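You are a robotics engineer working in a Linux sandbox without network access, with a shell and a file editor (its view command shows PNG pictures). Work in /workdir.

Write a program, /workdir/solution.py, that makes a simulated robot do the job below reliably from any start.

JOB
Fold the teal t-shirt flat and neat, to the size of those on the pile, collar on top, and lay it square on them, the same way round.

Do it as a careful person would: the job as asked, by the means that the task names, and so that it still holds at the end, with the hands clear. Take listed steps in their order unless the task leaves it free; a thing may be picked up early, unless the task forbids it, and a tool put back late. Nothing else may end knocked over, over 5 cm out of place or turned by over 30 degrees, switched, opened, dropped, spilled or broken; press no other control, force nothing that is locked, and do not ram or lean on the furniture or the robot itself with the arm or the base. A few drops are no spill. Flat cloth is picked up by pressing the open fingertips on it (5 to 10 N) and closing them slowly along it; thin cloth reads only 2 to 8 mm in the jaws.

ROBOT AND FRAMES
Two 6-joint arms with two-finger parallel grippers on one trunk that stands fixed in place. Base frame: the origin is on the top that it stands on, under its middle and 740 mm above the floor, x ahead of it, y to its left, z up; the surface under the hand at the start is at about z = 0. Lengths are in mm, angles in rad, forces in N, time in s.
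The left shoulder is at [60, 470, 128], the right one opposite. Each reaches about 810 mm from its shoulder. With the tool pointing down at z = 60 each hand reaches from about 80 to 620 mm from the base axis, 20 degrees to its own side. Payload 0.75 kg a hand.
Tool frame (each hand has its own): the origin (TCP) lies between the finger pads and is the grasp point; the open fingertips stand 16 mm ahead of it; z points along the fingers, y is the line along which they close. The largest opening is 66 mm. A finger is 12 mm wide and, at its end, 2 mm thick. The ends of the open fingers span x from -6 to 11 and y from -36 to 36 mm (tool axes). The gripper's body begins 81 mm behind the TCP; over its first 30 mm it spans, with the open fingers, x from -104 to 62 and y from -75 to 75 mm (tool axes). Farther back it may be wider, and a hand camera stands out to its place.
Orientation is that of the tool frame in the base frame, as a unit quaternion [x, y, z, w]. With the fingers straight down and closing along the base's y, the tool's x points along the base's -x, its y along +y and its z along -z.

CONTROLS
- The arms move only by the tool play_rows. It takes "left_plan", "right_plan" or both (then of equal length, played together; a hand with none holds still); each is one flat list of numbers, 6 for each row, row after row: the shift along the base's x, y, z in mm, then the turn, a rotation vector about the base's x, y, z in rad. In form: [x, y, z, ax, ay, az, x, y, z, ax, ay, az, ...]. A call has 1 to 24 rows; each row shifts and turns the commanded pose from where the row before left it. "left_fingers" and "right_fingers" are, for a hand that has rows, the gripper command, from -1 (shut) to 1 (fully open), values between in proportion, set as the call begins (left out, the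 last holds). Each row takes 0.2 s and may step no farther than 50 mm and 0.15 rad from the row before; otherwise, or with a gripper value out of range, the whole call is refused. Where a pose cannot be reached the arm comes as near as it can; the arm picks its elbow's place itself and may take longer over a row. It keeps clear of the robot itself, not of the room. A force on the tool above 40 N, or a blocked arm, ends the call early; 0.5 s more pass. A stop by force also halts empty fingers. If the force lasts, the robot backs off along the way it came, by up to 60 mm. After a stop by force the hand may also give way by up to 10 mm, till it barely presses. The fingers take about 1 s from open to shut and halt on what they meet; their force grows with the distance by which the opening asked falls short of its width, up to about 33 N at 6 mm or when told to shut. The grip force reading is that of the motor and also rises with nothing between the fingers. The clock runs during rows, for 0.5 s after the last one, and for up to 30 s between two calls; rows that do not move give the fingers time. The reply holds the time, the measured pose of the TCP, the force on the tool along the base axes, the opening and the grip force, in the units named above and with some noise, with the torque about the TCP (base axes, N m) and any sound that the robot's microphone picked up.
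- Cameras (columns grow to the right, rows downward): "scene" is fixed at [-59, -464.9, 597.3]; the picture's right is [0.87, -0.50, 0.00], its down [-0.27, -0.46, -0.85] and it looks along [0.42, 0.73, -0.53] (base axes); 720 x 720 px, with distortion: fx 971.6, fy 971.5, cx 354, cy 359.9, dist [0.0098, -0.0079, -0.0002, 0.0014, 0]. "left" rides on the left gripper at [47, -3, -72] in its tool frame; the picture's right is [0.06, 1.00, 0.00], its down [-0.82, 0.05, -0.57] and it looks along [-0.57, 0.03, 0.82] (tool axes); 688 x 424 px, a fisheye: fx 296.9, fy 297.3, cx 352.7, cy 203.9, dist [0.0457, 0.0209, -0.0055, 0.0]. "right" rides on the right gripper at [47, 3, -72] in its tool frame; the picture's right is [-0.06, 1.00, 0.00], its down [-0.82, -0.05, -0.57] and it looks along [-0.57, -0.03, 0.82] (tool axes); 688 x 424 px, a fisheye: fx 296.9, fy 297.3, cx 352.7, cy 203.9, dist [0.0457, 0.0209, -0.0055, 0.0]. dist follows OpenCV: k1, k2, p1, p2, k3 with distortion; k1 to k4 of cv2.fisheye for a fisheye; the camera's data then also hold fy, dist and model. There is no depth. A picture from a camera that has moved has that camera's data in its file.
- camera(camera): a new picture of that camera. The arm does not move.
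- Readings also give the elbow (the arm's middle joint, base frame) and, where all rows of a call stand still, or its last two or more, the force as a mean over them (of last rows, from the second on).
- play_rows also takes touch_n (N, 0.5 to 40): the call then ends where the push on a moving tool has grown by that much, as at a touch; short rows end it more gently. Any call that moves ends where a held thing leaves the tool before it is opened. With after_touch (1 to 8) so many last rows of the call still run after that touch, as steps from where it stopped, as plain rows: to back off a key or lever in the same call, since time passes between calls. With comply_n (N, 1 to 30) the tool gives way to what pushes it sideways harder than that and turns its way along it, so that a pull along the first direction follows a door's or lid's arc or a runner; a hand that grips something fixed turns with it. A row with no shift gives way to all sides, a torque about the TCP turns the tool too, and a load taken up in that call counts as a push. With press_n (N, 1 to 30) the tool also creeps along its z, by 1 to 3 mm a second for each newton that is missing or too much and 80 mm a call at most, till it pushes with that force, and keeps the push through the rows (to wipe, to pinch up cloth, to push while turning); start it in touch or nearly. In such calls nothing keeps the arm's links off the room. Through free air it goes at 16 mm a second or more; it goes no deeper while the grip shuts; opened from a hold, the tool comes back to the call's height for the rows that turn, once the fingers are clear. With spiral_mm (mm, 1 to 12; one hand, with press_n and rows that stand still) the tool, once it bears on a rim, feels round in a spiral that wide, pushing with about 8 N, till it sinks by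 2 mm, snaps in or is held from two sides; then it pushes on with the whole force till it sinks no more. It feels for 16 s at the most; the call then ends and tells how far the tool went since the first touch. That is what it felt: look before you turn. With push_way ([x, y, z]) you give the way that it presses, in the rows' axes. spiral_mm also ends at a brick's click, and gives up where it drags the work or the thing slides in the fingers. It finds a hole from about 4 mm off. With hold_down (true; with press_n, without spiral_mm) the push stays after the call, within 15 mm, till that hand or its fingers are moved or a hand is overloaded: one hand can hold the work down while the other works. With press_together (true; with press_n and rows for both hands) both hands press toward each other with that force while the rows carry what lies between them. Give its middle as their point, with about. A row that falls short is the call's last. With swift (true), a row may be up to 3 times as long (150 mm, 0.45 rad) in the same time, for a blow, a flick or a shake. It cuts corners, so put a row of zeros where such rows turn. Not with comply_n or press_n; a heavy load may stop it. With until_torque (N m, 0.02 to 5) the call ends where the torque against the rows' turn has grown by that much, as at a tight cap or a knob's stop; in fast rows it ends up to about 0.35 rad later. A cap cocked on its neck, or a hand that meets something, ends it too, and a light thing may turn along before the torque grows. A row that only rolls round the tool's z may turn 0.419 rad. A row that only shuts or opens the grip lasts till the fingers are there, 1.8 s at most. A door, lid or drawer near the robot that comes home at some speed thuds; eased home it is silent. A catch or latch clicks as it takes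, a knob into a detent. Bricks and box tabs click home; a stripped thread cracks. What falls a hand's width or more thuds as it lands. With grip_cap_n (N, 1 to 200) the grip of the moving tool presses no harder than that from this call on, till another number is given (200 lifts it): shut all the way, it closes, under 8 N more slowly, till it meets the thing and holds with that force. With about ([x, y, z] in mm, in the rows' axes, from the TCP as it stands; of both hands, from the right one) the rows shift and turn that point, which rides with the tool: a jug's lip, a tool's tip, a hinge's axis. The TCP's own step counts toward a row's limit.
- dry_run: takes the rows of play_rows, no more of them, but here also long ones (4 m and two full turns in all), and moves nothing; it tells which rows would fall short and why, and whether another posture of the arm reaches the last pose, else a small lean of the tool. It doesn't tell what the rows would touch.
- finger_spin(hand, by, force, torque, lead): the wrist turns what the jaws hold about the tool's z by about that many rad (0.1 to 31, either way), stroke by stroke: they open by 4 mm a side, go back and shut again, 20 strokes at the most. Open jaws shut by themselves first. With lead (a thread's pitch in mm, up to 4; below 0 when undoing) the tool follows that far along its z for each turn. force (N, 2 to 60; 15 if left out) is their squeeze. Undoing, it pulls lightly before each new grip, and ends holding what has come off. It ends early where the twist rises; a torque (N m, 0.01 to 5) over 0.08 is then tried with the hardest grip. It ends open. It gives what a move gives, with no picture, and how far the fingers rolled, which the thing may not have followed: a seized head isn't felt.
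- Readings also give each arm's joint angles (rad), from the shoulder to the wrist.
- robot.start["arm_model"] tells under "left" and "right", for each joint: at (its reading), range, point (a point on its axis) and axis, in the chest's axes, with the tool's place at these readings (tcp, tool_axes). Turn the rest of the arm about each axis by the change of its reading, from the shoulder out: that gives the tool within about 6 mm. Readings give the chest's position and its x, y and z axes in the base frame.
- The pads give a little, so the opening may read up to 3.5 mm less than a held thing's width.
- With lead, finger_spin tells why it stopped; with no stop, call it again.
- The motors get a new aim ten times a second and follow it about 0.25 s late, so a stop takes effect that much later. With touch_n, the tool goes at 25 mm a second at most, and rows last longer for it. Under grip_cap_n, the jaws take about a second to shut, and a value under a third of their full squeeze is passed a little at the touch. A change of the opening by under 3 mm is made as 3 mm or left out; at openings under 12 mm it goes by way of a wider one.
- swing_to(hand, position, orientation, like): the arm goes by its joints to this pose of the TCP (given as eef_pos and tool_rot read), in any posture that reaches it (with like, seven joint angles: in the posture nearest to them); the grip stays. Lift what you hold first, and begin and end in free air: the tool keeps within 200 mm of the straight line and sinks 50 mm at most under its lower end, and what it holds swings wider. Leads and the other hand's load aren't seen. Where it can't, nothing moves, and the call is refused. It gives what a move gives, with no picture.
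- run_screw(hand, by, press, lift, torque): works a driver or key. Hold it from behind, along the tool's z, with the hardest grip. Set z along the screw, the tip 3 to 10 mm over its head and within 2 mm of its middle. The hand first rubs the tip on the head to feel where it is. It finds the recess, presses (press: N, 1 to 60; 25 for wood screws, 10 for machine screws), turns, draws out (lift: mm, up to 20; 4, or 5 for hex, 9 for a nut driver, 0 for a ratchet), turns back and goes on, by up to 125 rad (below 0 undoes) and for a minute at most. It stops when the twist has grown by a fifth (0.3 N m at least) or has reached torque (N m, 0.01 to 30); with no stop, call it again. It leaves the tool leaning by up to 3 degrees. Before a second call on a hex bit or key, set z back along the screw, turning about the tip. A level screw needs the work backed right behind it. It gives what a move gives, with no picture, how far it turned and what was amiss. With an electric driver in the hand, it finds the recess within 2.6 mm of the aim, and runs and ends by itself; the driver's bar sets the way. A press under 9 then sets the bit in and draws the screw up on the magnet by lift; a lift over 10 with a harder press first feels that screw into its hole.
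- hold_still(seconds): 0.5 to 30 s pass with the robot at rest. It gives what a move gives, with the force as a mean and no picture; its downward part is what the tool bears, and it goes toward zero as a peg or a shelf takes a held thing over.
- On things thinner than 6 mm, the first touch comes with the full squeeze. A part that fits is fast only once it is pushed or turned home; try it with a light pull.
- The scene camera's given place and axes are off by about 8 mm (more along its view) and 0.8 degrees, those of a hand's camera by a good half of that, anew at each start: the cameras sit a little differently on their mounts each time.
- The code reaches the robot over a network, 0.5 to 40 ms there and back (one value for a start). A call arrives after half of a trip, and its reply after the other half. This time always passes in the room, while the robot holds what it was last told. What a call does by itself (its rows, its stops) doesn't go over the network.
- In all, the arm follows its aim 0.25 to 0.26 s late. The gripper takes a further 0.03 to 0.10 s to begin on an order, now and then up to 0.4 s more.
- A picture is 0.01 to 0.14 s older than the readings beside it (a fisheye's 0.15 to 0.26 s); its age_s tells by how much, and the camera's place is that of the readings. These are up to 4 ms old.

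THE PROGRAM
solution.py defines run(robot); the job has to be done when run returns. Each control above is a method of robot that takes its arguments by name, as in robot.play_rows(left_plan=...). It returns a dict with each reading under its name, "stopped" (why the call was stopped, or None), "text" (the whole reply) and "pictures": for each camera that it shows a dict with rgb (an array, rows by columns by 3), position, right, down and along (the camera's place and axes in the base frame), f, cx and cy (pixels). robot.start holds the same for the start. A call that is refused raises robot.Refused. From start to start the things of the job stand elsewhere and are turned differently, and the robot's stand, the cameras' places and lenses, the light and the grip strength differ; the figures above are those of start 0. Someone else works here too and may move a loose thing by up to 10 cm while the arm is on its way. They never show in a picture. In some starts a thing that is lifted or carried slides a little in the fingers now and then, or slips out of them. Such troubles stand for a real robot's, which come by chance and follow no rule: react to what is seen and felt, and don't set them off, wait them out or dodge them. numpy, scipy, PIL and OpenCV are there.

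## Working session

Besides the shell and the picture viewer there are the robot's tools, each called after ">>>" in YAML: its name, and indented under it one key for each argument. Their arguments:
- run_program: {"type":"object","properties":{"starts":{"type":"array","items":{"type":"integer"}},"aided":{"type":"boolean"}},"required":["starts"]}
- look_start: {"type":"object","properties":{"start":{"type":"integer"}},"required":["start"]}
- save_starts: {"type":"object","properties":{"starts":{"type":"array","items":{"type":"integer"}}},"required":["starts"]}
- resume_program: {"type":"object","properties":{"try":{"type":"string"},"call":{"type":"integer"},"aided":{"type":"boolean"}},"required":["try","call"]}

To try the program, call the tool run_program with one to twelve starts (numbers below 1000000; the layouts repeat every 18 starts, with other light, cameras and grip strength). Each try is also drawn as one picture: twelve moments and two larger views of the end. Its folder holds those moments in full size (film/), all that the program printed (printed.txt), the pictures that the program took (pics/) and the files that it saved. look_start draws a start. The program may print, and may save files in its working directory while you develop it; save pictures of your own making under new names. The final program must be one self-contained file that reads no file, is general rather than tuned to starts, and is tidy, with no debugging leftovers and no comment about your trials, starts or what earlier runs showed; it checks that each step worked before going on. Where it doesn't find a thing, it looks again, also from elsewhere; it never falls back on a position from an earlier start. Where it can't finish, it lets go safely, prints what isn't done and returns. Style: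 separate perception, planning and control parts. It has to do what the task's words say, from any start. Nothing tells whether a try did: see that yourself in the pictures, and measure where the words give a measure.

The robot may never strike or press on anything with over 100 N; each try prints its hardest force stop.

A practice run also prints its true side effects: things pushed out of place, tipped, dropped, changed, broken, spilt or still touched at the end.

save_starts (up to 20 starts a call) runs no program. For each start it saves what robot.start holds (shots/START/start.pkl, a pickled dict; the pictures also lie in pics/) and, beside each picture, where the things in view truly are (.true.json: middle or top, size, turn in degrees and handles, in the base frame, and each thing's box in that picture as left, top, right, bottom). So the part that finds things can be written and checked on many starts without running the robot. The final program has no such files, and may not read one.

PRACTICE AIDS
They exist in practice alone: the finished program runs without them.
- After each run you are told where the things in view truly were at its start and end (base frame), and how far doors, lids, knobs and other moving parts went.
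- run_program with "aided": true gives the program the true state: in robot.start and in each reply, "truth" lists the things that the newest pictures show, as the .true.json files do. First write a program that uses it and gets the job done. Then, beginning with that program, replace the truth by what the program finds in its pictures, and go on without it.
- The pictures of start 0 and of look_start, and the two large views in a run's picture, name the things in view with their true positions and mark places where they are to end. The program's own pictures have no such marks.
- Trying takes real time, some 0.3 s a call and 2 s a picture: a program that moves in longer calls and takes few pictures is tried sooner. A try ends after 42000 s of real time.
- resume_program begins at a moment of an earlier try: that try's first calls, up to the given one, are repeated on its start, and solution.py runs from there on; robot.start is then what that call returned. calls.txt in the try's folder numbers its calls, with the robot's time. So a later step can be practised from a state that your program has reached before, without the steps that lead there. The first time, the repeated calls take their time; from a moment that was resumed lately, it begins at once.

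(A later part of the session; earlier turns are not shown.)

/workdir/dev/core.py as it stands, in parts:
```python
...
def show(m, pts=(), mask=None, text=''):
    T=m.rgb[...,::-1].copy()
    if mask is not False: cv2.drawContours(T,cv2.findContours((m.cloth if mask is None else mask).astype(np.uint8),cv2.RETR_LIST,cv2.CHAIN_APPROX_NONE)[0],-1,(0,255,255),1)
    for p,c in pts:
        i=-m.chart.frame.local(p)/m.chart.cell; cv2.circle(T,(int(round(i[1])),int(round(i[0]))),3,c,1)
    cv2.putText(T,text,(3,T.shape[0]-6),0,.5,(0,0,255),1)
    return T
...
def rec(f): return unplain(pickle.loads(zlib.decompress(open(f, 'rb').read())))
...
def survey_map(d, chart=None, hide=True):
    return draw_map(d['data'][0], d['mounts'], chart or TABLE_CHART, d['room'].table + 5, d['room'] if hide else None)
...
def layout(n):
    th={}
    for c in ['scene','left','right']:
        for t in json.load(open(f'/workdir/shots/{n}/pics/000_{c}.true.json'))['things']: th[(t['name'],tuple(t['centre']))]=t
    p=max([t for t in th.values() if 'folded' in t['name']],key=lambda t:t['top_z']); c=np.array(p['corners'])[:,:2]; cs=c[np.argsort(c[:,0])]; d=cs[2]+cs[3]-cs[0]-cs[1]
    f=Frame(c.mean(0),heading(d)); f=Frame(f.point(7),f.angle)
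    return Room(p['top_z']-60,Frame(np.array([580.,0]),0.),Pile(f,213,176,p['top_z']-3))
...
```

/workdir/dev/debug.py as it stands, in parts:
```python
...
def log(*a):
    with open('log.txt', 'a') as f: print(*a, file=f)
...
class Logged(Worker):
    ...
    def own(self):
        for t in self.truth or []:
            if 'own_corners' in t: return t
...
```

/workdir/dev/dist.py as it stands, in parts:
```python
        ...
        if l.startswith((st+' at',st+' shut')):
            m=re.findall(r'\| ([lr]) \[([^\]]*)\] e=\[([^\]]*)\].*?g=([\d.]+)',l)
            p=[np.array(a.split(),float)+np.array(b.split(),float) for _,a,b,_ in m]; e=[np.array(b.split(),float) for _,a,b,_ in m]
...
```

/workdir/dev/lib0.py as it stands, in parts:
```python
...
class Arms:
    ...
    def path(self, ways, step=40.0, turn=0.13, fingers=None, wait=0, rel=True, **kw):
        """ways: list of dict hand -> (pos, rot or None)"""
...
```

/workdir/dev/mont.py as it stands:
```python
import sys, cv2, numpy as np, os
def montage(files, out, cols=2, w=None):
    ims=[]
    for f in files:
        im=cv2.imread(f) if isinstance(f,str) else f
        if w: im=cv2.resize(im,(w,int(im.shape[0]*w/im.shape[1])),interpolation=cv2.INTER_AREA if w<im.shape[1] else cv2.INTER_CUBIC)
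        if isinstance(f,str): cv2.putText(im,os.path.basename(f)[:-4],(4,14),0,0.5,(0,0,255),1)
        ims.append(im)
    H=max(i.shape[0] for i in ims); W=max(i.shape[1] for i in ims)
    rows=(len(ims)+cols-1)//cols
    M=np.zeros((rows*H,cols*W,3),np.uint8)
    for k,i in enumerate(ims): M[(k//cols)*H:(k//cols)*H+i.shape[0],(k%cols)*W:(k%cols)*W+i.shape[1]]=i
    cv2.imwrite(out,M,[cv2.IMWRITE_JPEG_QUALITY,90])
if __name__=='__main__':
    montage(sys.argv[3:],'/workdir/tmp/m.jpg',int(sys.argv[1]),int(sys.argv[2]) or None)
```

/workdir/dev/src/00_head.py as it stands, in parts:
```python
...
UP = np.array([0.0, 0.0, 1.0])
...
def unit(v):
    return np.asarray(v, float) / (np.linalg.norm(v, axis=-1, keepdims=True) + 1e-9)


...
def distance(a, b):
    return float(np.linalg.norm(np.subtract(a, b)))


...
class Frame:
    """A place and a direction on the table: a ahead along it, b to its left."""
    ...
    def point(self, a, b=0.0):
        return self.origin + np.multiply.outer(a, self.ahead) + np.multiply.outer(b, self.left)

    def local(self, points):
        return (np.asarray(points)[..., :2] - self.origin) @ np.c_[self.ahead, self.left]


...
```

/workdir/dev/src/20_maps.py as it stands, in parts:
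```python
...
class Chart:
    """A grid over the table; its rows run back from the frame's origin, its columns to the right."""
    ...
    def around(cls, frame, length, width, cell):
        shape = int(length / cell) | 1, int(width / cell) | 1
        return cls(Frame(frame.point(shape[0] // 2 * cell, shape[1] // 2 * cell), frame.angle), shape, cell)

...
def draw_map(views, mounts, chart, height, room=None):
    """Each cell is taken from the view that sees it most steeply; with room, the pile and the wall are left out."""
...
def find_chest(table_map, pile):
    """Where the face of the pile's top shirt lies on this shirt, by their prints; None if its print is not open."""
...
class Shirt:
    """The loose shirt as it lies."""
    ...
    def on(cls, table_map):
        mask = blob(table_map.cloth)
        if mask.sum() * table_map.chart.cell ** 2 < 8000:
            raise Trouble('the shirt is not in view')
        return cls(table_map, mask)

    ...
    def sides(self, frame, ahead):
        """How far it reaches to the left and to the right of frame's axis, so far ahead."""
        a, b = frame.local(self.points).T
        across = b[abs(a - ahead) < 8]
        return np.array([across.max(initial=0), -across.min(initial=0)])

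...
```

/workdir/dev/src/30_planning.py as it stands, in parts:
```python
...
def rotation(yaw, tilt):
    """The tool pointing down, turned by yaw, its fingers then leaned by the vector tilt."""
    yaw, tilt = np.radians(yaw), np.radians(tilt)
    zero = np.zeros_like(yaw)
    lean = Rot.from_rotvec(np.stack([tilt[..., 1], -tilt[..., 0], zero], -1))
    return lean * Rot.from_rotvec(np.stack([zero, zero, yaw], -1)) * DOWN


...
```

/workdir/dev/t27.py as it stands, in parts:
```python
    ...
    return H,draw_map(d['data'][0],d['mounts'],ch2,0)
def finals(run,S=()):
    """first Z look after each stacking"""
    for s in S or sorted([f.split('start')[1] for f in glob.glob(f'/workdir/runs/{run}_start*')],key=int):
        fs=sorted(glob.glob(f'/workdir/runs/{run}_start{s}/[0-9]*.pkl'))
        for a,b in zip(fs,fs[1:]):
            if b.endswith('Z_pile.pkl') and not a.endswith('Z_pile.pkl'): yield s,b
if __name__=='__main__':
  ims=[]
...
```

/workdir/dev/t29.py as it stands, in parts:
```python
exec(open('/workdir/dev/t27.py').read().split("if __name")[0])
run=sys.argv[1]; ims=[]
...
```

```bash
cd /workdir/dev; python3 t27.py 013; grep -h '!!' ../runs/013_*/log.txt | cut -c1-150 | head -20; grep -c . ../runs/013_start787667/printed.txt; grep -n -E 'survey|plan|aim' ../runs/013_start787667/log.txt | cut -c1-170 | head -30
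```

```text
175398 L6 h[16 28 42] sd 8.2 print [-1  3] 2 err 8 thick 38 neck [99, 3] hem [[92, 41], [84, -56]] sl [[29, 31], [23, -45]]
220894 L16 h[20 35 50] sd 10.5 print [ 9 -9] -2 err 21 thick 45 neck [97, -10] hem [[79, 17], [48, -58]] sl [[45, 7], [44, 8]]
267415 L7 h[21 36 48] sd 8.4 print [  7 -20] -1 err 22 thick 41 neck [123, -11] hem [[51, -26], [38, -30]] sl [[40, 25], [43, -26]]
273763 L1 h[19 31 40] sd 6.7 print [11  5] 4 err 19 thick 34 neck [104, 19] hem [[80, 35], [70, -45]] sl [[52, 27], [33, -36]]
307334 L2 h[11 24 41] sd 7.7 print [-1 -1] 3 err 16 thick 41 neck [96, 9] hem [[85, 99], [77, -41]] sl [[30, 45], [30, -10]]
344793 L3 h[18 30 46] sd 8.5 print [0 1] 1 err 20 thick 46 neck [90, 1] hem [[74, 11], [62, -59]] sl [[26, 13], [20, -32]]
757901 L11 h[17 35 44] sd 8.3 print [  4 -11] -2 err 16 thick 35 neck [102, -10] hem [[85, 29], [67, -21]] sl [[19, 44], [37, 8]]
770940 L0 h[17 26 48] sd 9.8 print [2 0] 3 err 11 thick 45 neck [93, 12] hem [[94, 64], [63, -53]] sl [[26, 41], [27, -13]]
787667 L5 h[20 28 42] sd 7.6 print [12 -5] 4 err 19 thick 43 neck [107, 14] hem [[97, 53], [92, -49]] sl [[21, 56], [45, -21]]
808770 L12 h[22 37 46] sd 8.1 print [ 1 -3] 2 err 9 thick 38 neck [98, 2] hem [[97, 22], [51, -40]] sl [[23, 39], [29, -22]]
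810171 L9 h[23 34 44] sd 7.1 print [ 2 -2] 0 err 20 thick 44 neck [103, 0] hem [[84, 29], [69, -64]] sl [[49, 3], [36, -27]]
947895 L15 h[18 28 46] sd 7.6 print [7 8] 0 err 26 thick 46 neck [109, 9] hem [[79, 15], [67, -85]] sl [[49, -6], [39, -23]]
7
3:A survey t=37.2 w=64 open=0.25 top=62.0 own=[[192, 184, -6], [188, 159, -6], [261, 93, -7], [116, 224, -7]] neck=[226.0, 224.0, -7.0]
4:A plan t=37.2 w=81 stretch cost 257 end [array([520., 405.,  35.]), array([520., -45.,  35.])]
5:A aim t=49.9 w=91 left shift=[-3. -1.] differs=0.013
6:A aim t=49.9 w=92 right shift=[-6.  6.] differs=0.053
13:B survey t=86.1 w=364 open=0.7 top=20.0 own=[[305, 320, -4], [292, 57, -7], [541, -40, -7], [566, 420, 4]] neck=[478.0, 185.0, -6.0]
14:B plan t=86.1 w=369 flatten cost 758 end [array([185., 324.,   3.]), array([104.,  66.,   3.])]
15:B aim t=97.3 w=376 left shift=[1. 4.] differs=0.006
16:B aim t=97.3 w=377 right shift=[-4.  5.] differs=0.009
23:J survey t=133.6 w=599 open=0.94 top=17.0 own=[[175, 332, -4], [106, 53, 4], [399, -49, -7], [475, 254, -7]] neck=[538.0, 84.0, -6.0]
25:J plan t=133.6 w=605 fold cost 709 end [array([518.,  46.,   9.]), array([114.,  10.,   9.])]
26:J aim t=147.2 w=614 left shift=[-2. -1.] differs=0.010
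27:J aim t=147.2 w=614 right shift=[-1.  1.] differs=0.005
38:K survey t=197.3 w=921 open=0.51 top=17.0 own=[[122, 99, -6], [130, 31, 1], [433, 163, 5], [447, 59, -7]] neck=[535.0, 126.0, -6.0]
42:K survey t=215.6 w=943 open=0.51 top=17.0 own=[[122, 99, -6], [130, 31, 1], [433, 163, 5], [447, 59, -7]] neck=[535.0, 126.0, -6.0]
46:K survey t=234.4 w=963 open=0.51 top=17.0 own=[[122, 99, -6], [130, 31, 1], [433, 163, 5], [447, 59, -7]] neck=[535.0, 126.0, -6.0]
48:K plan t=234.4 w=969 stack cost 434 end [array([ 123., -172.,   67.]), array([ 168., -233.,   67.])]
49:K aim t=244.6 w=977 left shift=[8. 2.] differs=0.058
50:K aim t=244.6 w=978 right shift=[-1.  2.] differs=0.020
65:Z plan t=285.8 w=1607 unstack cost 532 end [array([526., 176.,   6.]), array([514.,  44.,   6.])]
76:Z plan t=335.1 w=2102 unstack cost 532 end [array([526., 176.,   6.]), array([514.,  44.,   6.])]
87:Z plan t=385.9 w=2388 unstack cost 530 end [array([526., 176.,   6.]), array([514.,  44.,   6.])]
```

View /workdir/tmp/m.jpg

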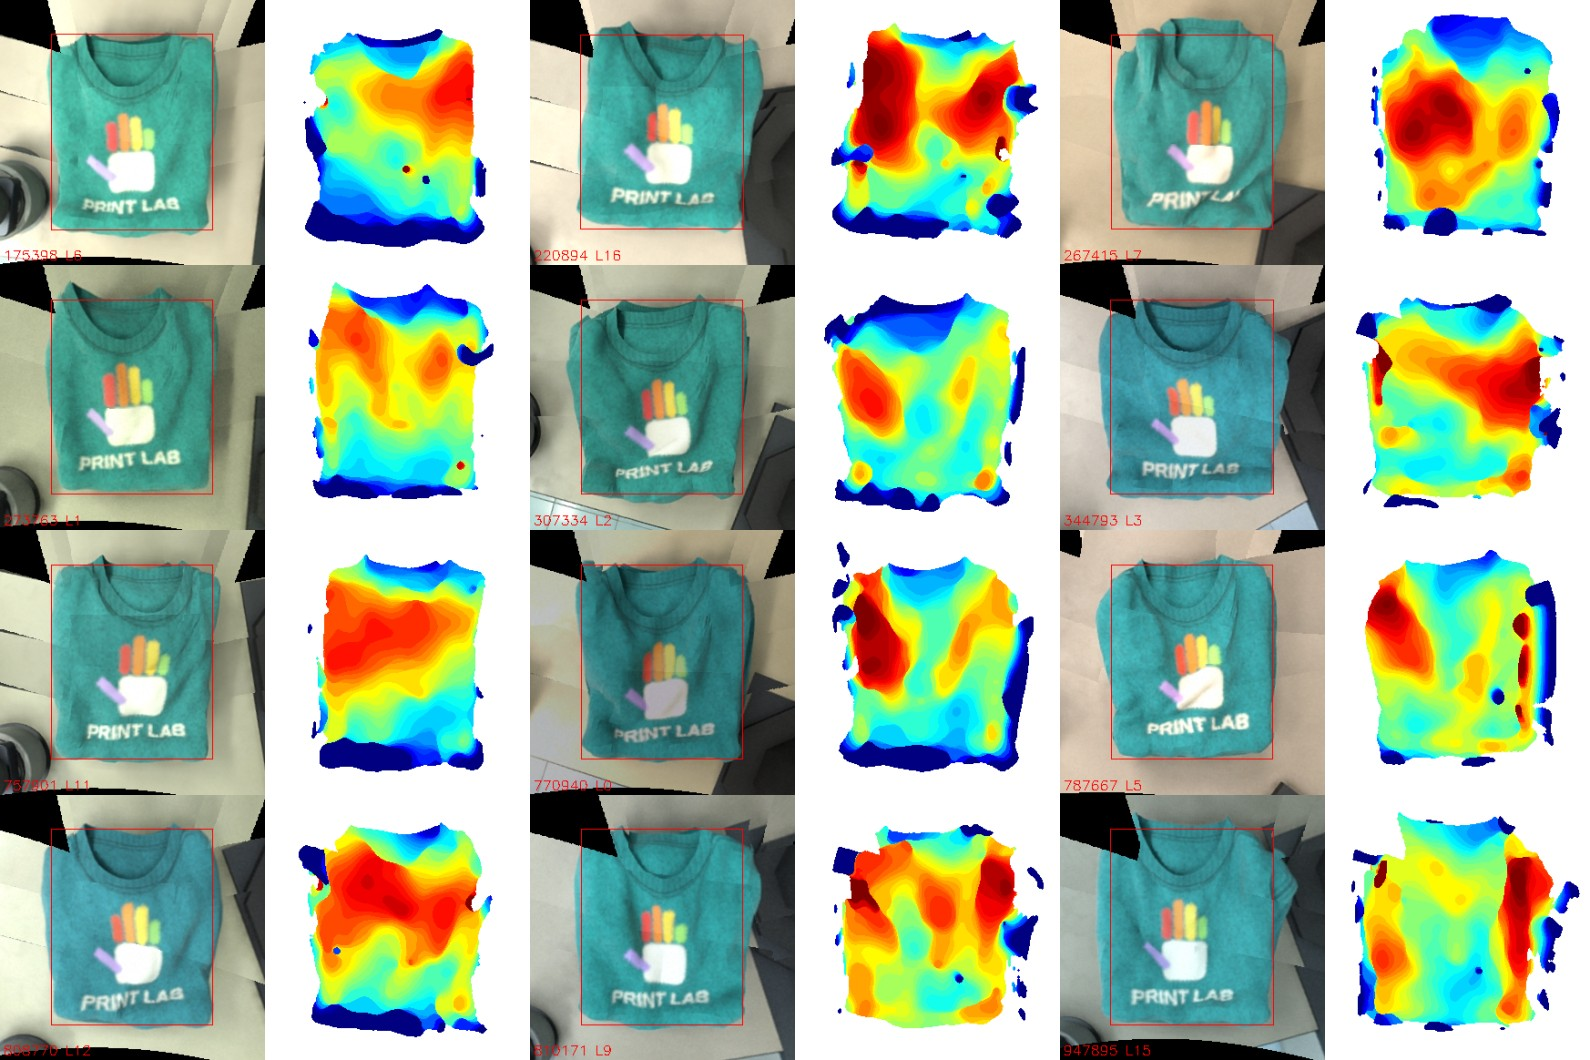

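```bash
cd /workdir/dev; cat > /tmp/a.py <<'E'
exec(open('/workdir/dev/core.py').read())
d=rec('/workdir/runs/013_start175398/016_Z_pile.pkl')
for t in d['truth']: print(t)
E
python3 /tmp/a.py; ls ../runs/013_start175398/pics | head -8; ls ../runs/013_start175398/pics | wc -l; cat ../runs/013_start175398/pics/$(ls ../runs/013_start175398/pics | grep json | sed -n 9p) | head -c 700; echo; head -12 ../runs/013_start175398/calls.txt | cut -c1-200; cat ../runs/013_start787667/printed.txt | cut -c1-200; df -h /workdir | tail -1
```

```text
{'name': 'teal t-shirt', 'centre': [90.0, -166.0, 68.0], 'corners': [[7.0, -257.0, 62.0], [205.0, -231.0, 92.0], [181.0, -64.0, 72.0], [-7.0, -95.0, 75.0]], 'top_z': 98.0, 'own_corners': [[186.0, -115.0, 64.0], [189.0, -212.0, 67.0], [125.0, -132.0, 75.0], [127.0, -208.0, 72.0]], 'lies_open': 0.26, 'neck': [198.0, -152.0, 61.0]}
{'name': 'folded teal t-shirt', 'centre': [99.0, -167.0, 44.0], 'corners': [[-8.0, -251.0, 41.0], [199.0, -249.0, 38.0], [176.0, -64.0, 36.0], [-22.0, -112.0, 43.0]], 'top_z': 60.0}
{'name': 'folded teal t-shirt', 'centre': [107.0, -167.0, 26.0], 'corners': [[2.0, -253.0, 25.0], [208.0, -248.0, 34.0], [183.0, -63.0, 18.0], [-15.0, -113.0, 25.0]], 'top_z': 40.0}
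{'name': 'folded teal t-shirt', 'centre': [101.0, -161.0, 8.0], 'corners': [[-7.0, -241.0, 10.0], [196.0, -247.0, 0.0], [182.0, -62.0, 0.0], [-17.0, -102.0, 10.0]], 'top_z': 19.0}
000_left.json
000_left.png
000_right.json
000_right.png
000_scene.json
000_scene.png
002_left.json
002_left.png
118
{"position": [197.1, -345.9, 319.8], "right": [-0.2401, 0.958, 0.1566], "down": [0.9701, 0.2307, 0.0757], "along": [0.0363, 0.1702, -0.9847], "f": 296.9, "cx": 352.7, "cy": 203.9, "fy": 297.3, "dist": [0.0457, 0.0209, -0.0055, 0.0], "model": "fisheye", "age_s": 0.211}
1 4.0 s play_rows
2 4.0 s camera
3 4.1 s camera
4 7.4 s play_rows
5 7.4 s camera
6 7.4 s camera
7 10.6 s play_rows
8 10.6 s camera
9 10.7 s camera
10 13.9 s play_rows
11 14.0 s camera
12 14.0 s camera
Trouble: no edge where one should be
Trouble: no edge where one should be
Trouble: the right hand holds no cloth
Trouble: the left hand holds no cloth
Trouble: the left hand holds no cloth
Not done: the shirt is on the pile, but was not seen to be neat.
ABJK
/dev/vda        252G  4.5G   77G   6% /
```

```bash
cd /workdir/dev; cat > t33.py <<'E'
import sys; sys.argv.append('')
src=open('/workdir/dev/t27.py').read()
src=src.replace("if __name__=='__main__':","""def finals(run,S=()):
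    for s in sorted([f.split('start')[1] for f in glob.glob(f'/workdir/runs/{run}_start*')],key=int):
        yield s,sorted(glob.glob(f'/workdir/runs/{run}_start{s}/*Z_pile.pkl'))[int(sys.argv[2])]
if 1:""")
exec(src)
E
python3 t33.py 013 1 | cut -c1-75
```

```text
175398 L6 h[-7 22 34] sd 12.7 print [5 7] 2 err 10 thick 31 neck [99, 5] he
220894 L16 h[-6 28 38] sd 12.9 print [29  0] -1 err 31 thick 42 neck [110, 
267415 L7 h[ 5 32 42] sd 12.6 print [ 25 -15] -2 err 29 thick 37 neck [122,
273763 L1 h[-1 28 35] sd 10.4 print [24  8] 4 err 31 thick 30 neck [112, 10
307334 L2 h[-4 23 34] sd 11.0 print [6 1] 2 err 10 thick 46 neck [96, 8] he
344793 L3 h[-1 23 41] sd 13.4 print [7 9] 4 err 16 thick 43 neck [92, 7] he
757901 L11 h[-8 27 33] sd 13.9 print [ 13 -10] -1 err 15 thick 33 neck [108
770940 L0 h[ 4 23 36] sd 10.2 print [14  1] 2 err 17 thick 37 neck [100, 8]
787667 L5 h[10 24 34] sd 7.0 print [26 -1] 4 err 33 thick 31 neck [117, 13]
808770 L12 h[-2 28 37] sd 12.4 print [13  1] 3 err 17 thick 35 neck [105, 1
810171 L9 h[10 29 35] sd 8.1 print [16  2] 0 err 16 thick 37 neck [117, 3] 
947895 L15 h[ 6 23 38] sd 9.2 print [15 11] 1 err 19 thick 42 neck [115, 9]
```

View /workdir/tmp/m.jpg

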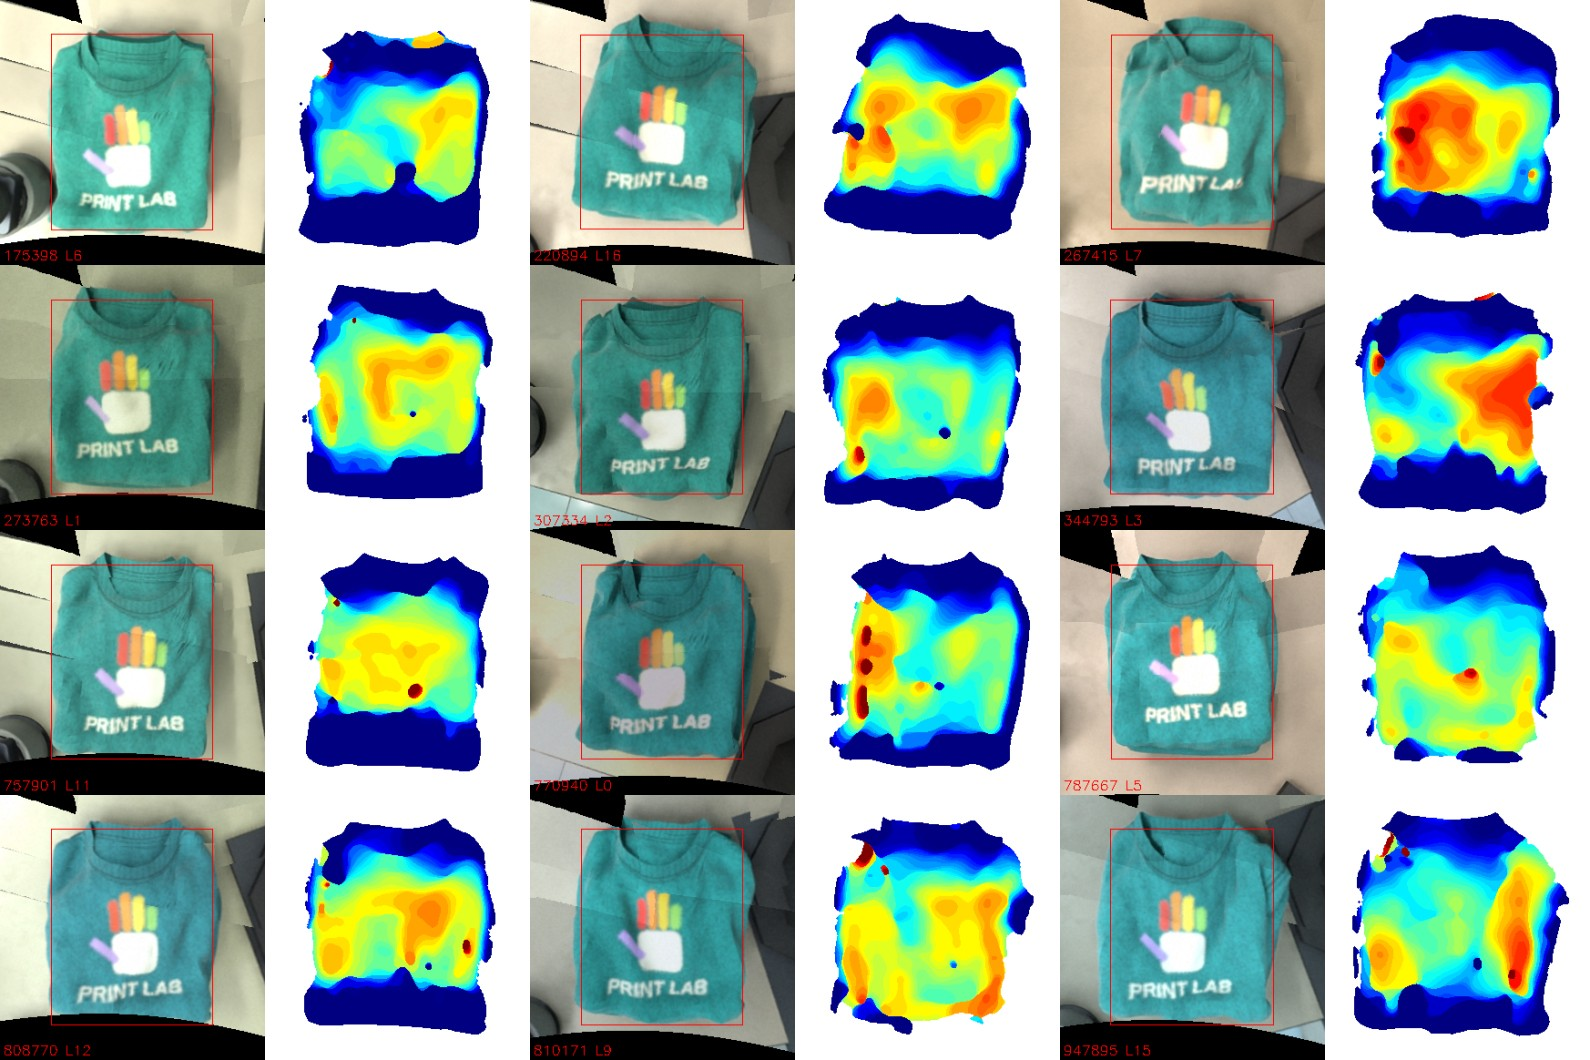

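```bash
cd /workdir/dev; grep -E 'strip_error' ../runs/013_start787667/log.txt; cat > /tmp/a.py <<'E'
exec(open('/workdir/dev/t27.py').read().split("if __name__")[0])
ims=[]
for f in sorted(glob.glob('/workdir/runs/013_start787667/*K_survey.pkl'))+sorted(glob.glob('/workdir/runs/013_start267415/*[JK]_survey.pkl'))+sorted(glob.glob('/workdir/runs/013_start947895/*[JK]_survey.pkl'))+sorted(glob.glob('/workdir/runs/013_start787667/*J_survey.pkl')):
    d=rec(f); m=survey_map(d); s=Shirt.on(m); p=d['room'].pile; c=find_chest(m,p)
    print(f[-30:], round(p.length), round(p.width), [s.sides(c,p.length/2-a).round().astype(int).tolist() for a in (50,100,150,220,300,390)])
    m=survey_map(d,Chart.around(Frame(np.array([320.,100]),0.),520,520,1.3))
    ims.append(show(m,[(c.point(a),(0,0,255)) for a in (106,0,-106,-318)],None,f[-30:]))
montage(ims,'/workdir/tmp/m.jpg',4,400)
E
python3 /tmp/a.py
```

```text
    strip_error 125.0
    strip_error 23.0
    strip_error 53.0
    strip_error 20.0
3_start787667/013_K_survey.pkl 219 177 [[96, 79], [100, 78], [102, 78], [109, 74], [108, 74], [104, 73]]
3_start787667/015_K_survey.pkl 223 198 [[85, 91], [91, 88], [95, 86], [103, 81], [103, 78], [104, 71]]
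3_start787667/017_K_survey.pkl 214 176 [[99, 75], [102, 75], [104, 76], [108, 74], [105, 76], [102, 75]]
3_start267415/009_J_survey.pkl 213 178 [[190, 164], [200, 195], [186, 198], [167, 156], [170, 155], [167, 145]]
3_start267415/013_K_survey.pkl 214 178 [[78, 82], [93, 85], [98, 84], [98, 84], [91, 79], [72, 79]]
3_start947895/009_J_survey.pkl 215 179 [[176, 178], [192, 210], [186, 222], [156, 162], [158, 158], [154, 156]]
3_start947895/013_K_survey.pkl 215 179 [[89, 87], [90, 91], [91, 92], [92, 94], [84, 92], [81, 91]]
3_start787667/009_J_survey.pkl 212 177 [[183, 159], [199, 199], [206, 209], [165, 156], [168, 154], [168, 149]]
```

View /workdir/tmp/m.jpg

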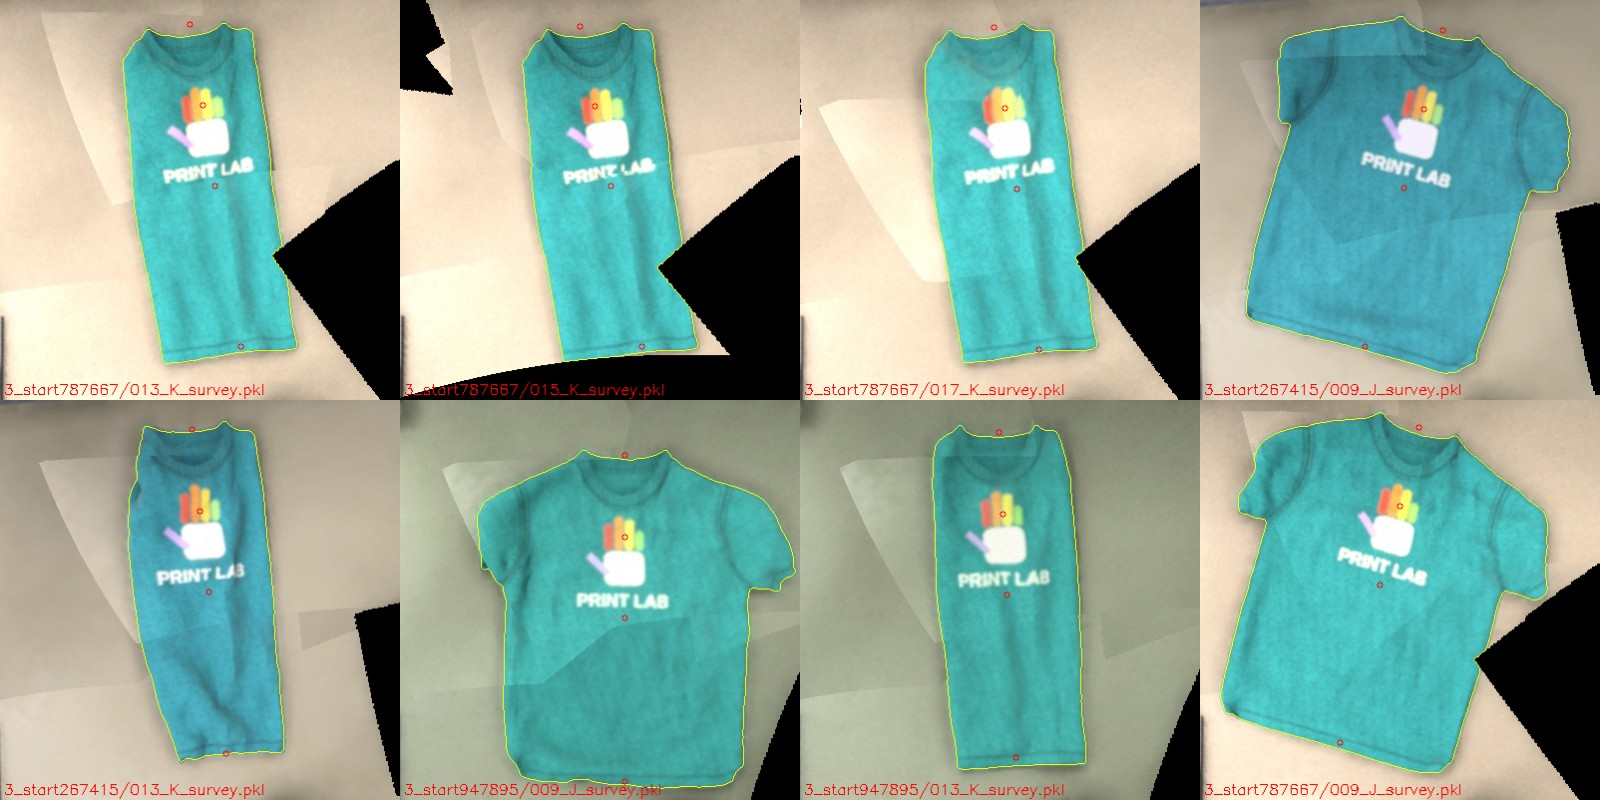

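```bash
cd /workdir/dev; cat > t34.py <<'E'
exec(open('/workdir/dev/t27.py').read().split("if __name__")[0])
import re
def hands(line):
    out=[]
    for part in line.split('|')[1:]:
        v=[np.array(x.split(),float) for x in re.findall(r'\[([^\]]*)\]',part)]; yaw=float(re.search(r'yaw=(\S+)',part)[1]); g=float(re.search(r'g=(\S+)',part)[1])
        out.append((v[0]+v[1],yaw,v[2],g))
    return out
def inplane(h,left): 
    z=rotation(h[1],h[2]).apply(UP); return math.degrees(math.atan2(z[:2]@left,-z[2]))
for run in sys.argv[1:]:
  for s,f in finals(run):
    d=rec(f); p=d['room'].pile; top=draw_map(d['data'][0],d['mounts'],Chart.around(p.frame,290,290,1.0),p.top+22); S=Shirt.on(top)
    fin=[S.sides(p.frame,a).round().astype(int).tolist() for a in (60,0,-70)]
    D=os.path.dirname(f); k=rec(sorted(glob.glob(D+'/*K_survey.pkl'))[-1]); m=survey_map(k); st=Shirt.on(m); c=find_chest(m,p)
    strip=[st.sides(c,p.length/2-a).round().astype(int).tolist() for a in (50,222,390)] if c else None
    L=[l for l in open(D+'/log.txt') if l.startswith('K shut') or l.startswith('K at')]; i=max(i for i,l in enumerate(L) if 'shut' in l); L=[hands(l) for l in L[i:]]
    sh,td=L[0],L[4]; l0=unit((sh[0][0]-sh[1][0])[:2]); l1=unit((td[0][0]-td[1][0])[:2])
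    dl=[round(inplane(td[j],l1)-inplane(sh[j],l0)) for j in (0,1)]; dz=(td[0][0]-td[1][0])[2]-(sh[0][0]-sh[1][0])[2]
    t=own(d); q=max([t for t in d['truth'] if 'folded' in t['name']],key=lambda t:t['top_z'])
    print(f"{run} L{int(s)%18:2d} strip {strip} h{own(k)['top_z']-k['room'].table:.0f} ap {distance(sh[0][0][:2],sh[1][0][:2]):.0f}>{distance(td[0][0][:2],td[1][0][:2]):.0f} g {td[0][3]} {td[1][3]} dl {dl} dz {dz:.0f} hb {p.frame.local((td[0][0]+td[1][0])/2)[1]:.0f} fin {fin} th {t['top_z']-q['top_z']:.0f}".replace(', ',','))
E
python3 t34.py 011 012 013
```

```text
011 L 0 strip [[77,85],[90,80],[79,77]] h25 ap 85>93 g 6.3 5.5 dl [-6,-12] dz 8 hb 2 fin [[99,100],[95,92],[77,84]] th 36
011 L 1 strip [[99,71],[110,67],[117,63]] h24 ap 72>80 g 6.5 6.3 dl [-3,-6] dz 5 hb 2 fin [[97,103],[95,94],[84,86]] th 39
011 L 2 strip [[75,87],[78,84],[84,83]] h25 ap 48>57 g 6.5 6.4 dl [-2,-3] dz -2 hb 0 fin [[98,86],[95,81],[78,77]] th 34
011 L 3 strip [[70,94],[85,84],[97,79]] h27 ap 87>95 g 5.5 6.3 dl [-1,-22] dz 4 hb 1 fin [[83,109],[86,111],[83,85]] th 40
011 L 4 strip [[95,53],[108,62],[119,61]] h35 ap 84>92 g 7.0 6.4 dl [-3,-13] dz 4 hb 2 fin [[90,94],[98,96],[82,83]] th 53
011 L 5 strip [[67,93],[77,86],[71,85]] h25 ap 59>67 g 7.1 6.3 dl [5,-3] dz -16 hb -0 fin [[105,95],[95,89],[80,80]] th 35
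011 L 6 strip [[79,91],[78,84],[70,80]] h23 ap 58>71 g 6.6 6.1 dl [2,-1] dz 10 hb 1 fin [[104,87],[93,80],[84,77]] th 41
011 L 7 strip [[81,83],[95,79],[94,74]] h22 ap 55>66 g 5.9 6.2 dl [-3,-7] dz 8 hb 1 fin [[85,97],[90,88],[87,82]] th 37
011 L 9 strip [[74,86],[87,78],[94,76]] h25 ap 52>59 g 6.5 5.8 dl [2,-22] dz -21 hb -0 fin [[83,100],[82,98],[78,86]] th 37
011 L11 strip [[97,72],[109,74],[89,78]] h30 ap 83>90 g 6.7 6.9 dl [-2,-13] dz 2 hb 3 fin [[100,99],[106,107],[87,86]] th 37
011 L13 strip [[83,73],[101,71],[105,65]] h23 ap 91>99 g 6.0 6.0 dl [0,-23] dz -2 hb 2 fin [[82,118],[80,111],[79,96]] th 42
011 L16 strip [[86,78],[93,75],[105,71]] h32 ap 49>59 g 6.8 7.2 dl [1,-18] dz 13 hb 4 fin [[87,96],[90,101],[81,85]] th 37
012 L 9 strip [[69,93],[85,87],[85,88]] h23 ap 53>57 g 6.0 6.9 dl [2,-25] dz -4 hb 1 fin [[85,101],[85,100],[84,84]] th 34
012 L13 strip [[82,86],[98,75],[103,72]] h28 ap 50>54 g 6.8 6.5 dl [0,-18] dz 4 hb -0 fin [[92,92],[88,88],[86,79]] th 35
012 L10 strip [[84,87],[94,86],[88,84]] h31 ap 59>64 g 7.6 6.4 dl [-1,-4] dz -0 hb -1 fin [[97,90],[92,88],[90,81]] th 44
012 L 4 strip [[89,83],[98,82],[99,80]] h27 ap 63>68 g 6.5 6.8 dl [2,-6] dz -4 hb -1 fin [[94,95],[94,93],[89,81]] th 39
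012 L17 strip [[90,81],[95,76],[88,78]] h28 ap 55>61 g 6.1 6.3 dl [0,-3] dz 1 hb 1 fin [[115,102],[102,90],[87,77]] th 39
012 L 5 strip [[85,81],[96,76],[90,72]] h25 ap 61>66 g 7.0 6.3 dl [3,-3] dz -5 hb -1 fin [[96,98],[92,92],[88,79]] th 45
012 L 3 strip [[82,84],[101,84],[98,75]] h25 ap 67>72 g 7.0 6.4 dl [2,-24] dz 2 hb 2 fin [[86,118],[91,108],[95,91]] th 42
012 L 8 strip [[81,87],[89,83],[83,84]] h30 ap 45>49 g 6.8 6.5 dl [-1,1] dz 3 hb -1 fin [[117,105],[110,100],[94,79]] th 43
012 L 2 strip [[87,85],[97,82],[92,81]] h23 ap 51>56 g 6.3 6.4 dl [-2,-1] dz 5 hb -1 fin [[98,108],[91,94],[98,83]] th 48
012 L14 strip [[77,89],[89,86],[81,86]] h23 ap 67>70 g 6.6 6.2 dl [2,-7] dz 4 hb -0 fin [[83,106],[85,99],[84,90]] th 31
012 L12 strip [[83,83],[97,82],[94,80]] h28 ap 58>63 g 6.2 6.4 dl [2,-16] dz 1 hb 0 fin [[82,110],[88,105],[87,91]] th 39
012 L15 strip [[73,87],[84,81],[78,81]] h30 ap 51>55 g 6.7 7.1 dl [2,-21] dz -12 hb 1 fin [[81,105],[81,108],[85,83]] th 43
013 L 6 strip [[85,82],[91,86],[91,83]] h22 ap 63>68 g 6.6 6.3 dl [4,-4] dz -6 hb -2 fin [[93,93],[88,91],[83,83]] th 38
013 L16 strip [[89,81],[100,76],[99,76]] h25 ap 64>69 g 5.7 6.2 dl [-22,-3] dz -2 hb -4 fin [[82,110],[90,100],[92,87]] th 45
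013 L 7 strip [[78,82],[98,84],[72,79]] h38 ap 59>63 g 7.2 6.1 dl [-8,-3] dz 1 hb -1 fin [[84,102],[85,101],[77,88]] th 41
013 L 1 strip [[76,80],[88,83],[80,86]] h26 ap 66>71 g 6.5 6.5 dl [2,-3] dz -3 hb -3 fin [[93,93],[92,87],[82,84]] th 34
013 L 2 strip [[86,84],[97,80],[94,79]] h32 ap 68>74 g 7.2 6.7 dl [2,-2] dz -8 hb -3 fin [[102,95],[99,91],[85,81]] th 41
013 L 3 strip [[88,89],[95,89],[98,89]] h28 ap 73>75 g 6.3 5.9 dl [-24,-2] dz -1 hb -2 fin [[102,109],[99,103],[88,88]] th 46
013 L11 strip [[88,80],[101,76],[99,71]] h27 ap 60>66 g 5.8 6.5 dl [-8,-4] dz -3 hb -3 fin [[87,95],[88,86],[82,81]] th 35
013 L 0 strip [[87,83],[96,82],[92,81]] h22 ap 74>78 g 7.2 6.2 dl [4,-4] dz -5 hb -3 fin [[95,100],[86,97],[84,86]] th 45
013 L 5 strip [[99,75],[108,74],[102,75]] h23 ap 64>68 g 7.0 7.5 dl [2,-3] dz 2 hb 1 fin [[105,92],[98,91],[87,88]] th 43
013 L12 strip [[87,81],[94,82],[100,79]] h25 ap 66>72 g 5.4 6.8 dl [-10,-3] dz -4 hb -2 fin [[97,94],[94,97],[85,85]] th 38
013 L 9 strip [[89,84],[94,88],[85,84]] h27 ap 66>70 g 6.5 6.7 dl [-18,-3] dz -5 hb -2 fin [[96,109],[94,100],[90,91]] th 44
013 L15 strip [[89,87],[92,94],[81,91]] h29 ap 60>62 g 6.1 7.2 dl [-17,-3] dz 9 hb -1 fin [[103,112],[105,100],[99,84]] th 46
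```

```bash
cd /workdir/dev; for r in 012_start451281 013_start344793 013_start947895; do echo $r $(( ${r#*start} % 18 )); grep -E '^K (shut|at)' ../runs/$r/log.txt | sed -E 's/ e=\[[^]]*\]//g; s/ F=\[[^]]*\]//g; s/ w=[0-9]*//'; done; python3 - <<'E'
exec(open('/workdir/dev/core.py').read())
for n in range(18):
    p=layout(n).pile; print(n,p.frame.origin.round(),round(p.frame.angle),end=' | ')
E
cat t10.py
```

```text
012_start451281 3
K shut t=215.7 | l [327 130  -4] yaw=-83 tilt=[  7 -46] g=7.0 | r [324  54  -4] yaw=-83 tilt=[0 8] g=6.7
K at t=224.1 | l [ 273 -265  289] yaw=-113 tilt=[ -2 -89] g=7.0 | r [ 246 -331  283] yaw=-112 tilt=[-6  4] g=6.4
K at t=225.6 | l [ 266 -262  262] yaw=-112 tilt=[  0 -80] g=7.0 | r [ 238 -328  256] yaw=-113 tilt=[-14  -4] g=6.4
K at t=227.3 | l [ 224 -245  222] yaw=-112 tilt=[ -9 -65] g=7.0 | r [ 197 -311  216] yaw=-113 tilt=[-15 -13] g=6.4
K at t=230.0 | l [ 127 -204   99] yaw=-113 tilt=[-17 -41] g=7.0 | r [ 100 -270   92] yaw=-113 tilt=[-30  -4] g=6.4
K at t=231.6 | l [  98 -192   71] yaw=-113 tilt=[-17 -41] g=7.0 | r [  70 -258   64] yaw=-113 tilt=[-38   4] g=6.4
013_start344793 3
K shut t=221.2 | l [324 132  -6] yaw=-86 tilt=[  4 -46] g=6.9 | r [317  51  -6] yaw=-86 tilt=[0 8] g=6.3
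K at t=222.3 | l [328 126  29] yaw=-86 tilt=[  3 -44] g=6.6 | r [319  54  24] yaw=-86 tilt=[-1  6] g=6.3
K at t=226.9 | l [431 141 256] yaw=-85 tilt=[  3 -44] g=6.6 | r [437  64 251] yaw=-85 tilt=[31 27] g=5.9
K at t=231.2 | l [ 274 -264  288] yaw=-114 tilt=[ 39 -73] g=6.3 | r [ 244 -335  283] yaw=-113 tilt=[-4  5] g=5.9
K at t=232.8 | l [ 267 -261  261] yaw=-113 tilt=[ 15 -71] g=6.3 | r [ 237 -332  256] yaw=-113 tilt=[-14  12] g=5.9
K at t=234.3 | l [ 225 -243  221] yaw=-113 tilt=[ 15 -56] g=6.3 | r [ 195 -314  216] yaw=-113 tilt=[-23  12] g=5.9
K at t=236.8 | l [ 128 -202   97] yaw=-112 tilt=[-16 -43] g=6.3 | r [  98 -273   92] yaw=-112 tilt=[-30   4] g=5.9
K at t=238.3 | l [  98 -189   69] yaw=-113 tilt=[-18 -39] g=6.3 | r [  68 -260   64] yaw=-113 tilt=[-38   3] g=5.9
K at t=239.3 | l [  98 -189   69] yaw=-113 tilt=[-17 -40] g=6.3 | r [  68 -260   64] yaw=-113 tilt=[-39   3] g=5.9
013_start947895 15
K shut t=212.8 | l [328 117  -3] yaw=-87 tilt=[  3 -46] g=6.5 | r [317  50  -3] yaw=-87 tilt=[0 7] g=7.2
K at t=213.9 | l [332 112  33] yaw=-86 tilt=[  2 -44] g=6.5 | r [322  52  24] yaw=-87 tilt=[-1  6] g=7.2
K at t=218.5 | l [434 127 262] yaw=-87 tilt=[  2 -45] g=6.1 | r [437  62 252] yaw=-86 tilt=[31 27] g=7.2
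K at t=222.8 | l [ 240 -247  292] yaw=-112 tilt=[ 24 -65] g=6.1 | r [ 217 -307  283] yaw=-112 tilt=[-13  12] g=7.2
K at t=224.4 | l [ 233 -244  265] yaw=-111 tilt=[  8 -65] g=6.1 | r [ 209 -304  256] yaw=-111 tilt=[-22  12] g=7.2
K at t=225.9 | l [ 191 -228  225] yaw=-110 tilt=[  0 -56] g=6.1 | r [ 167 -288  216] yaw=-111 tilt=[-31  11] g=6.8
K at t=228.6 | l [  63 -178  100] yaw=-111 tilt=[-15 -41] g=6.1 | r [  39 -239   91] yaw=-111 tilt=[-39   4] g=6.8
K at t=230.2 | l [  33 -167   72] yaw=-111 tilt=[-16 -41] g=6.1 | r [  10 -228   63] yaw=-111 tilt=[-38   4] g=6.8
0 [ 132. -231.] 21 | 1 [ 152. -181.] 4 | 2 [ 114. -208.] 21 | 3 [ 148. -255.] -24 | 4 [ 177. -225.] 16 | 5 [ 209. -161.] 37 | 6 [  97. -167.] 6 | 7 [ 197. -240.] 10 | 8 [ 128. -187.] 7 | 9 [  80. -235.] -19 | 10 [ 137. -217.] 23 | 11 [  97. -193.] -10 | 12 [ 125. -210.] -21 | 13 [ 129. -244.] -13 | 14 [ 180. -225.] 9 | 15 [  89. -225.] -22 | 16 [ 148. -262.] -9 | 17 [ 186. -161.] 18 | exec(open('/workdir/dev/core.py').read())
d=rec(glob.glob('/workdir/runs/012_start318394/*K_survey.pkl')[0]); m=survey_map(d); sh=Shirt.on(m); ch=find_chest(m,d['room'].pile)
STACK.update(lift=[(60, 24, -10), (100, 34, -15), (170, 76), (180, 138), (165, 200), (120, 260)])
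def tell(room,P):
    print(P.handling.name,round(P.cost))
    for p in [P.pinch]+sum(P.paths,[]):
        c=best_poses(room,{h:(q.tip,np.array([q.yaw]),q.tilt[None],np.zeros(1)) for h,q in p.items()})[1]
        print('  ',round(c),' '.join(f"{p[k].tip.round().astype(int)} {p[k].yaw:.0f}{p[k].tilt.round().astype(int)}" for k in HANDS))
for n in sys.argv[2:]:
    room=layout(int(n))
    if 'K' in sys.argv[1]: tell(room,choose_plan(room,plan_stacking(room,sh,ch)))
    if 'U' in sys.argv[1]: tell(room,choose_plan(room,plan_unstacking(room,room.pile.frame)))
    if 'u' in sys.argv[1]: P=choose_plan(room,plan_unstacking(room,room.pile.frame)); print(n,P and round(P.cost),end=' | ')
```

```bash
cd /workdir; for r in 010_start0 011_start0 012_start13887 013_start175398; do echo == $r; grep -nE '^FOLD|^STACK|FOLD\.update|STACK\.update|VARIANTS|variants' -A0 runs/$r/solution.py | cut -c1-260; done; tail -22 dev/e11.py; tail -25 dev/e12.py; sed -n '/^def plan_stacking/,/^def plan_[a-z]*(/p' runs/011_start0/solution.py | head -30
```

```text
== 010_start0
836:FOLD = dict(half=83, inset=9, open=(40, 50), zig=42, press=7)
--
864:STACK = dict(inset=12, open=66, drag=25, fold=9, pleat=22, press=9, speed=25)
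--
1164:    STACK.update(K_VAR[k % 4]); FOLD.update(J_VAR[k % 3])
== 011_start0
850:FOLD = dict(half=88, inset=6, open=(44, 54), zig=44, press=7)
--
879:STACK = dict(inset=46, open=66, fold=9, pleat=26, press=9, stretch=2, lean=dict(left=44, right=4))
--
1188:    STACK.update(K_VAR[k % 3]); FOLD.update(J_VAR[k % 2])
== 012_start13887
868:FOLD = dict(half=87, inset=6, open=(42, 50), zig=32, press=7)
--
897:STACK = dict(apart=64, open=66, fold=9, pleat=26, press=9, stretch=2, lean=dict(left=44, right=4))
--
1223:    STACK.update(apart=(58, 70)[k % 2]); FOLD.update(zig=(36, 26)[k // 2 % 2])
== 013_start175398
19:FOLDED_HEIGHT = 22.0
--
949:FOLD = dict(half=87, inset=6, open=(42, 50), zig=27, press=7)
--
980:STACK = dict(lift=[(35, 90), (85, 175), (100, 260)], apart=74, open=66, fold=9, pleat=26, press=9, stretch=2, lean=dict(left=44, right=4))
--
1453:    variants = [dict(lift=PEEL, apart=72), dict(lift=(OLD, PEEL)[k % 2], apart=(72, 88)[k % 2])]
--
1457:            i = self.done.count('stack'); STACK.update(variants[i]); STACK_TOLERANCE = (0, 25)[i]; MOST_STACKINGS = 2
def run(robot):
    W = Logged(robot); W.closeups = True; W.scenes = 'K2 K3'
    k = ORDER.index(LAYOUT[tuple(int(v) for v in W.own()['centre'][:2])])
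    STACK.update(K_VAR[k % 3]); FOLD.update(J_VAR[k % 2])
    log('variant', FOLD, STACK)
    try:
        W.calibrate(); room = W.room
        log(room.table, room.wall, room.pile.frame, room.pile.length, room.pile.width, room.pile.top)
        W.stage = 'A'; shirt = W.survey()
        W.handle(shirt, plan_sleeve_stretch(room, shirt, find_sleeve_ends(shirt)))
        W.stage = 'B'; shirt = W.survey()
        W.handle(shirt, plan_hem_hang(room, hem_corners(shirt, Frame(np.zeros(2), 0.0))))
        W.stage = 'J'; shirt = W.survey(); chest, score = find_chest(shirt.map, room.pile)
        W.handle(shirt, plan_side_folds(room, shirt, chest, hem_corners(shirt, chest)))
        W.stage = 'K'; shirt = W.survey(); chest, score = find_chest(shirt.map, room.pile)
        W.handle(shirt, plan_stacking(room, shirt, chest))
        W.stage = 'Z'; p = W.look_at_pile(room.pile.top + 18)
        log('final', room.pile.frame.local(p.frame.origin), p.frame.angle - room.pile.frame.angle, p.length, p.width)
        W.travel(PARKED); W.scene()
    except Trouble as e:
        log('TROUBLE', e); print(W.stage, e)
        W.scene()
    STACK.update(apart=(58, 70)[k % 2]); FOLD.update(zig=(36, 26)[k // 2 % 2])
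    log('variant', n, c, FOLD, STACK)
    try:
        W.calibrate(); room = W.room
        log(room.table, room.wall, room.pile.frame, room.pile.length, room.pile.width, room.pile.top)
        W.stage = 'A'; shirt = W.survey()
        W.handle(shirt, plan_sleeve_stretch(room, shirt, find_sleeve_ends(shirt)))
        W.stage = 'B'; shirt = W.survey()
        W.handle(shirt, plan_hem_hang(room, hem_corners(shirt, Frame(np.zeros(2), 0.0))))
        W.stage = 'J'; shirt = W.survey(); chest, score = find_chest(shirt.map, room.pile)
        W.handle(shirt, plan_side_folds(room, shirt, chest, hem_corners(shirt, chest)))
        W.stage = 'K'; shirt = W.survey(); chest, score = find_chest(shirt.map, room.pile)
        W.handle(shirt, plan_stacking(room, shirt, chest))
        W.stage = 'Z'; p = W.look_at_pile(room.pile.top + 22)
        log('final', room.pile.frame.local(p.frame.origin), p.frame.angle - room.pile.frame.angle, p.length, p.width)
        W.scene()
        if k % 3 == 0:
            W.stage = 'P'
            for b in (42, -42):
                pat(W, np.r_[p.frame.point(22 - p.length / 2, b), p.top + 12], p.frame.angle)
            W.stage = 'Z'; W.look_at_pile(room.pile.top + 22)
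        W.travel(PARKED); W.scene()
    except Trouble as e:
        log('TROUBLE', e); print(W.stage, e)
        W.scene()
def plan_stacking(room, shirt, chest):
    """Lifts the strip at its middle, so that the halves hang back to back, and lays it on the pile, collar first."""
    pile, v = room.pile, STACK
    front = pile.length / 2
    edges = [shirt.edge(chest.point(-front - v['fold'], side * pile.width / 2), side * chest.left, 45) for side in SIDES.values()]
    grasps = {h: Grasp(edge, side * chest.left, chest.angle, v['open'], v['inset'], 'edge', 0, v['lean'][h])
              for (h, side), edge in zip(SIDES.items(), edges)}
    hold = Hold.of(grasps, room, v['stretch'])
    lift = hold.along(hold.frame, [(35, 90), (85, 175), (100, 260)])
    hold = replace(hold, floor=pile.top)
    hang = pile.length + v['fold'] - v['pleat']
    for drag in (25, 10, -5):
        start = front + drag
        legs = [(lift + hold.along(pile.frame, [(start + 8, hang + 42)]), 25),
                (hold.along(pile.frame, [(start, hang + 15)]), 12),
                (hold.along(pile.frame, [(start - 45, hang - 25)]), 18),
                (hold.along(pile.frame, [(0, front), (58 - front, 48)]), 20),
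                (hold.along(pile.frame, [(v['pleat'] - front, 20)]), 12)]
        yield Handling('stack', grasps, v['press'], legs, {h: -10 * pile.frame.ahead for h in HANDS})

# ---------------------------------------------------------------- control

MAX_ROWS = 24
MAX_TURN = 0.135  # rad in one row
FULL_OPENING = 66.0


class Arms:
    """Moves the hands in corrected coordinates: what the cameras showed to be wrong in the readings is taken out."""
```

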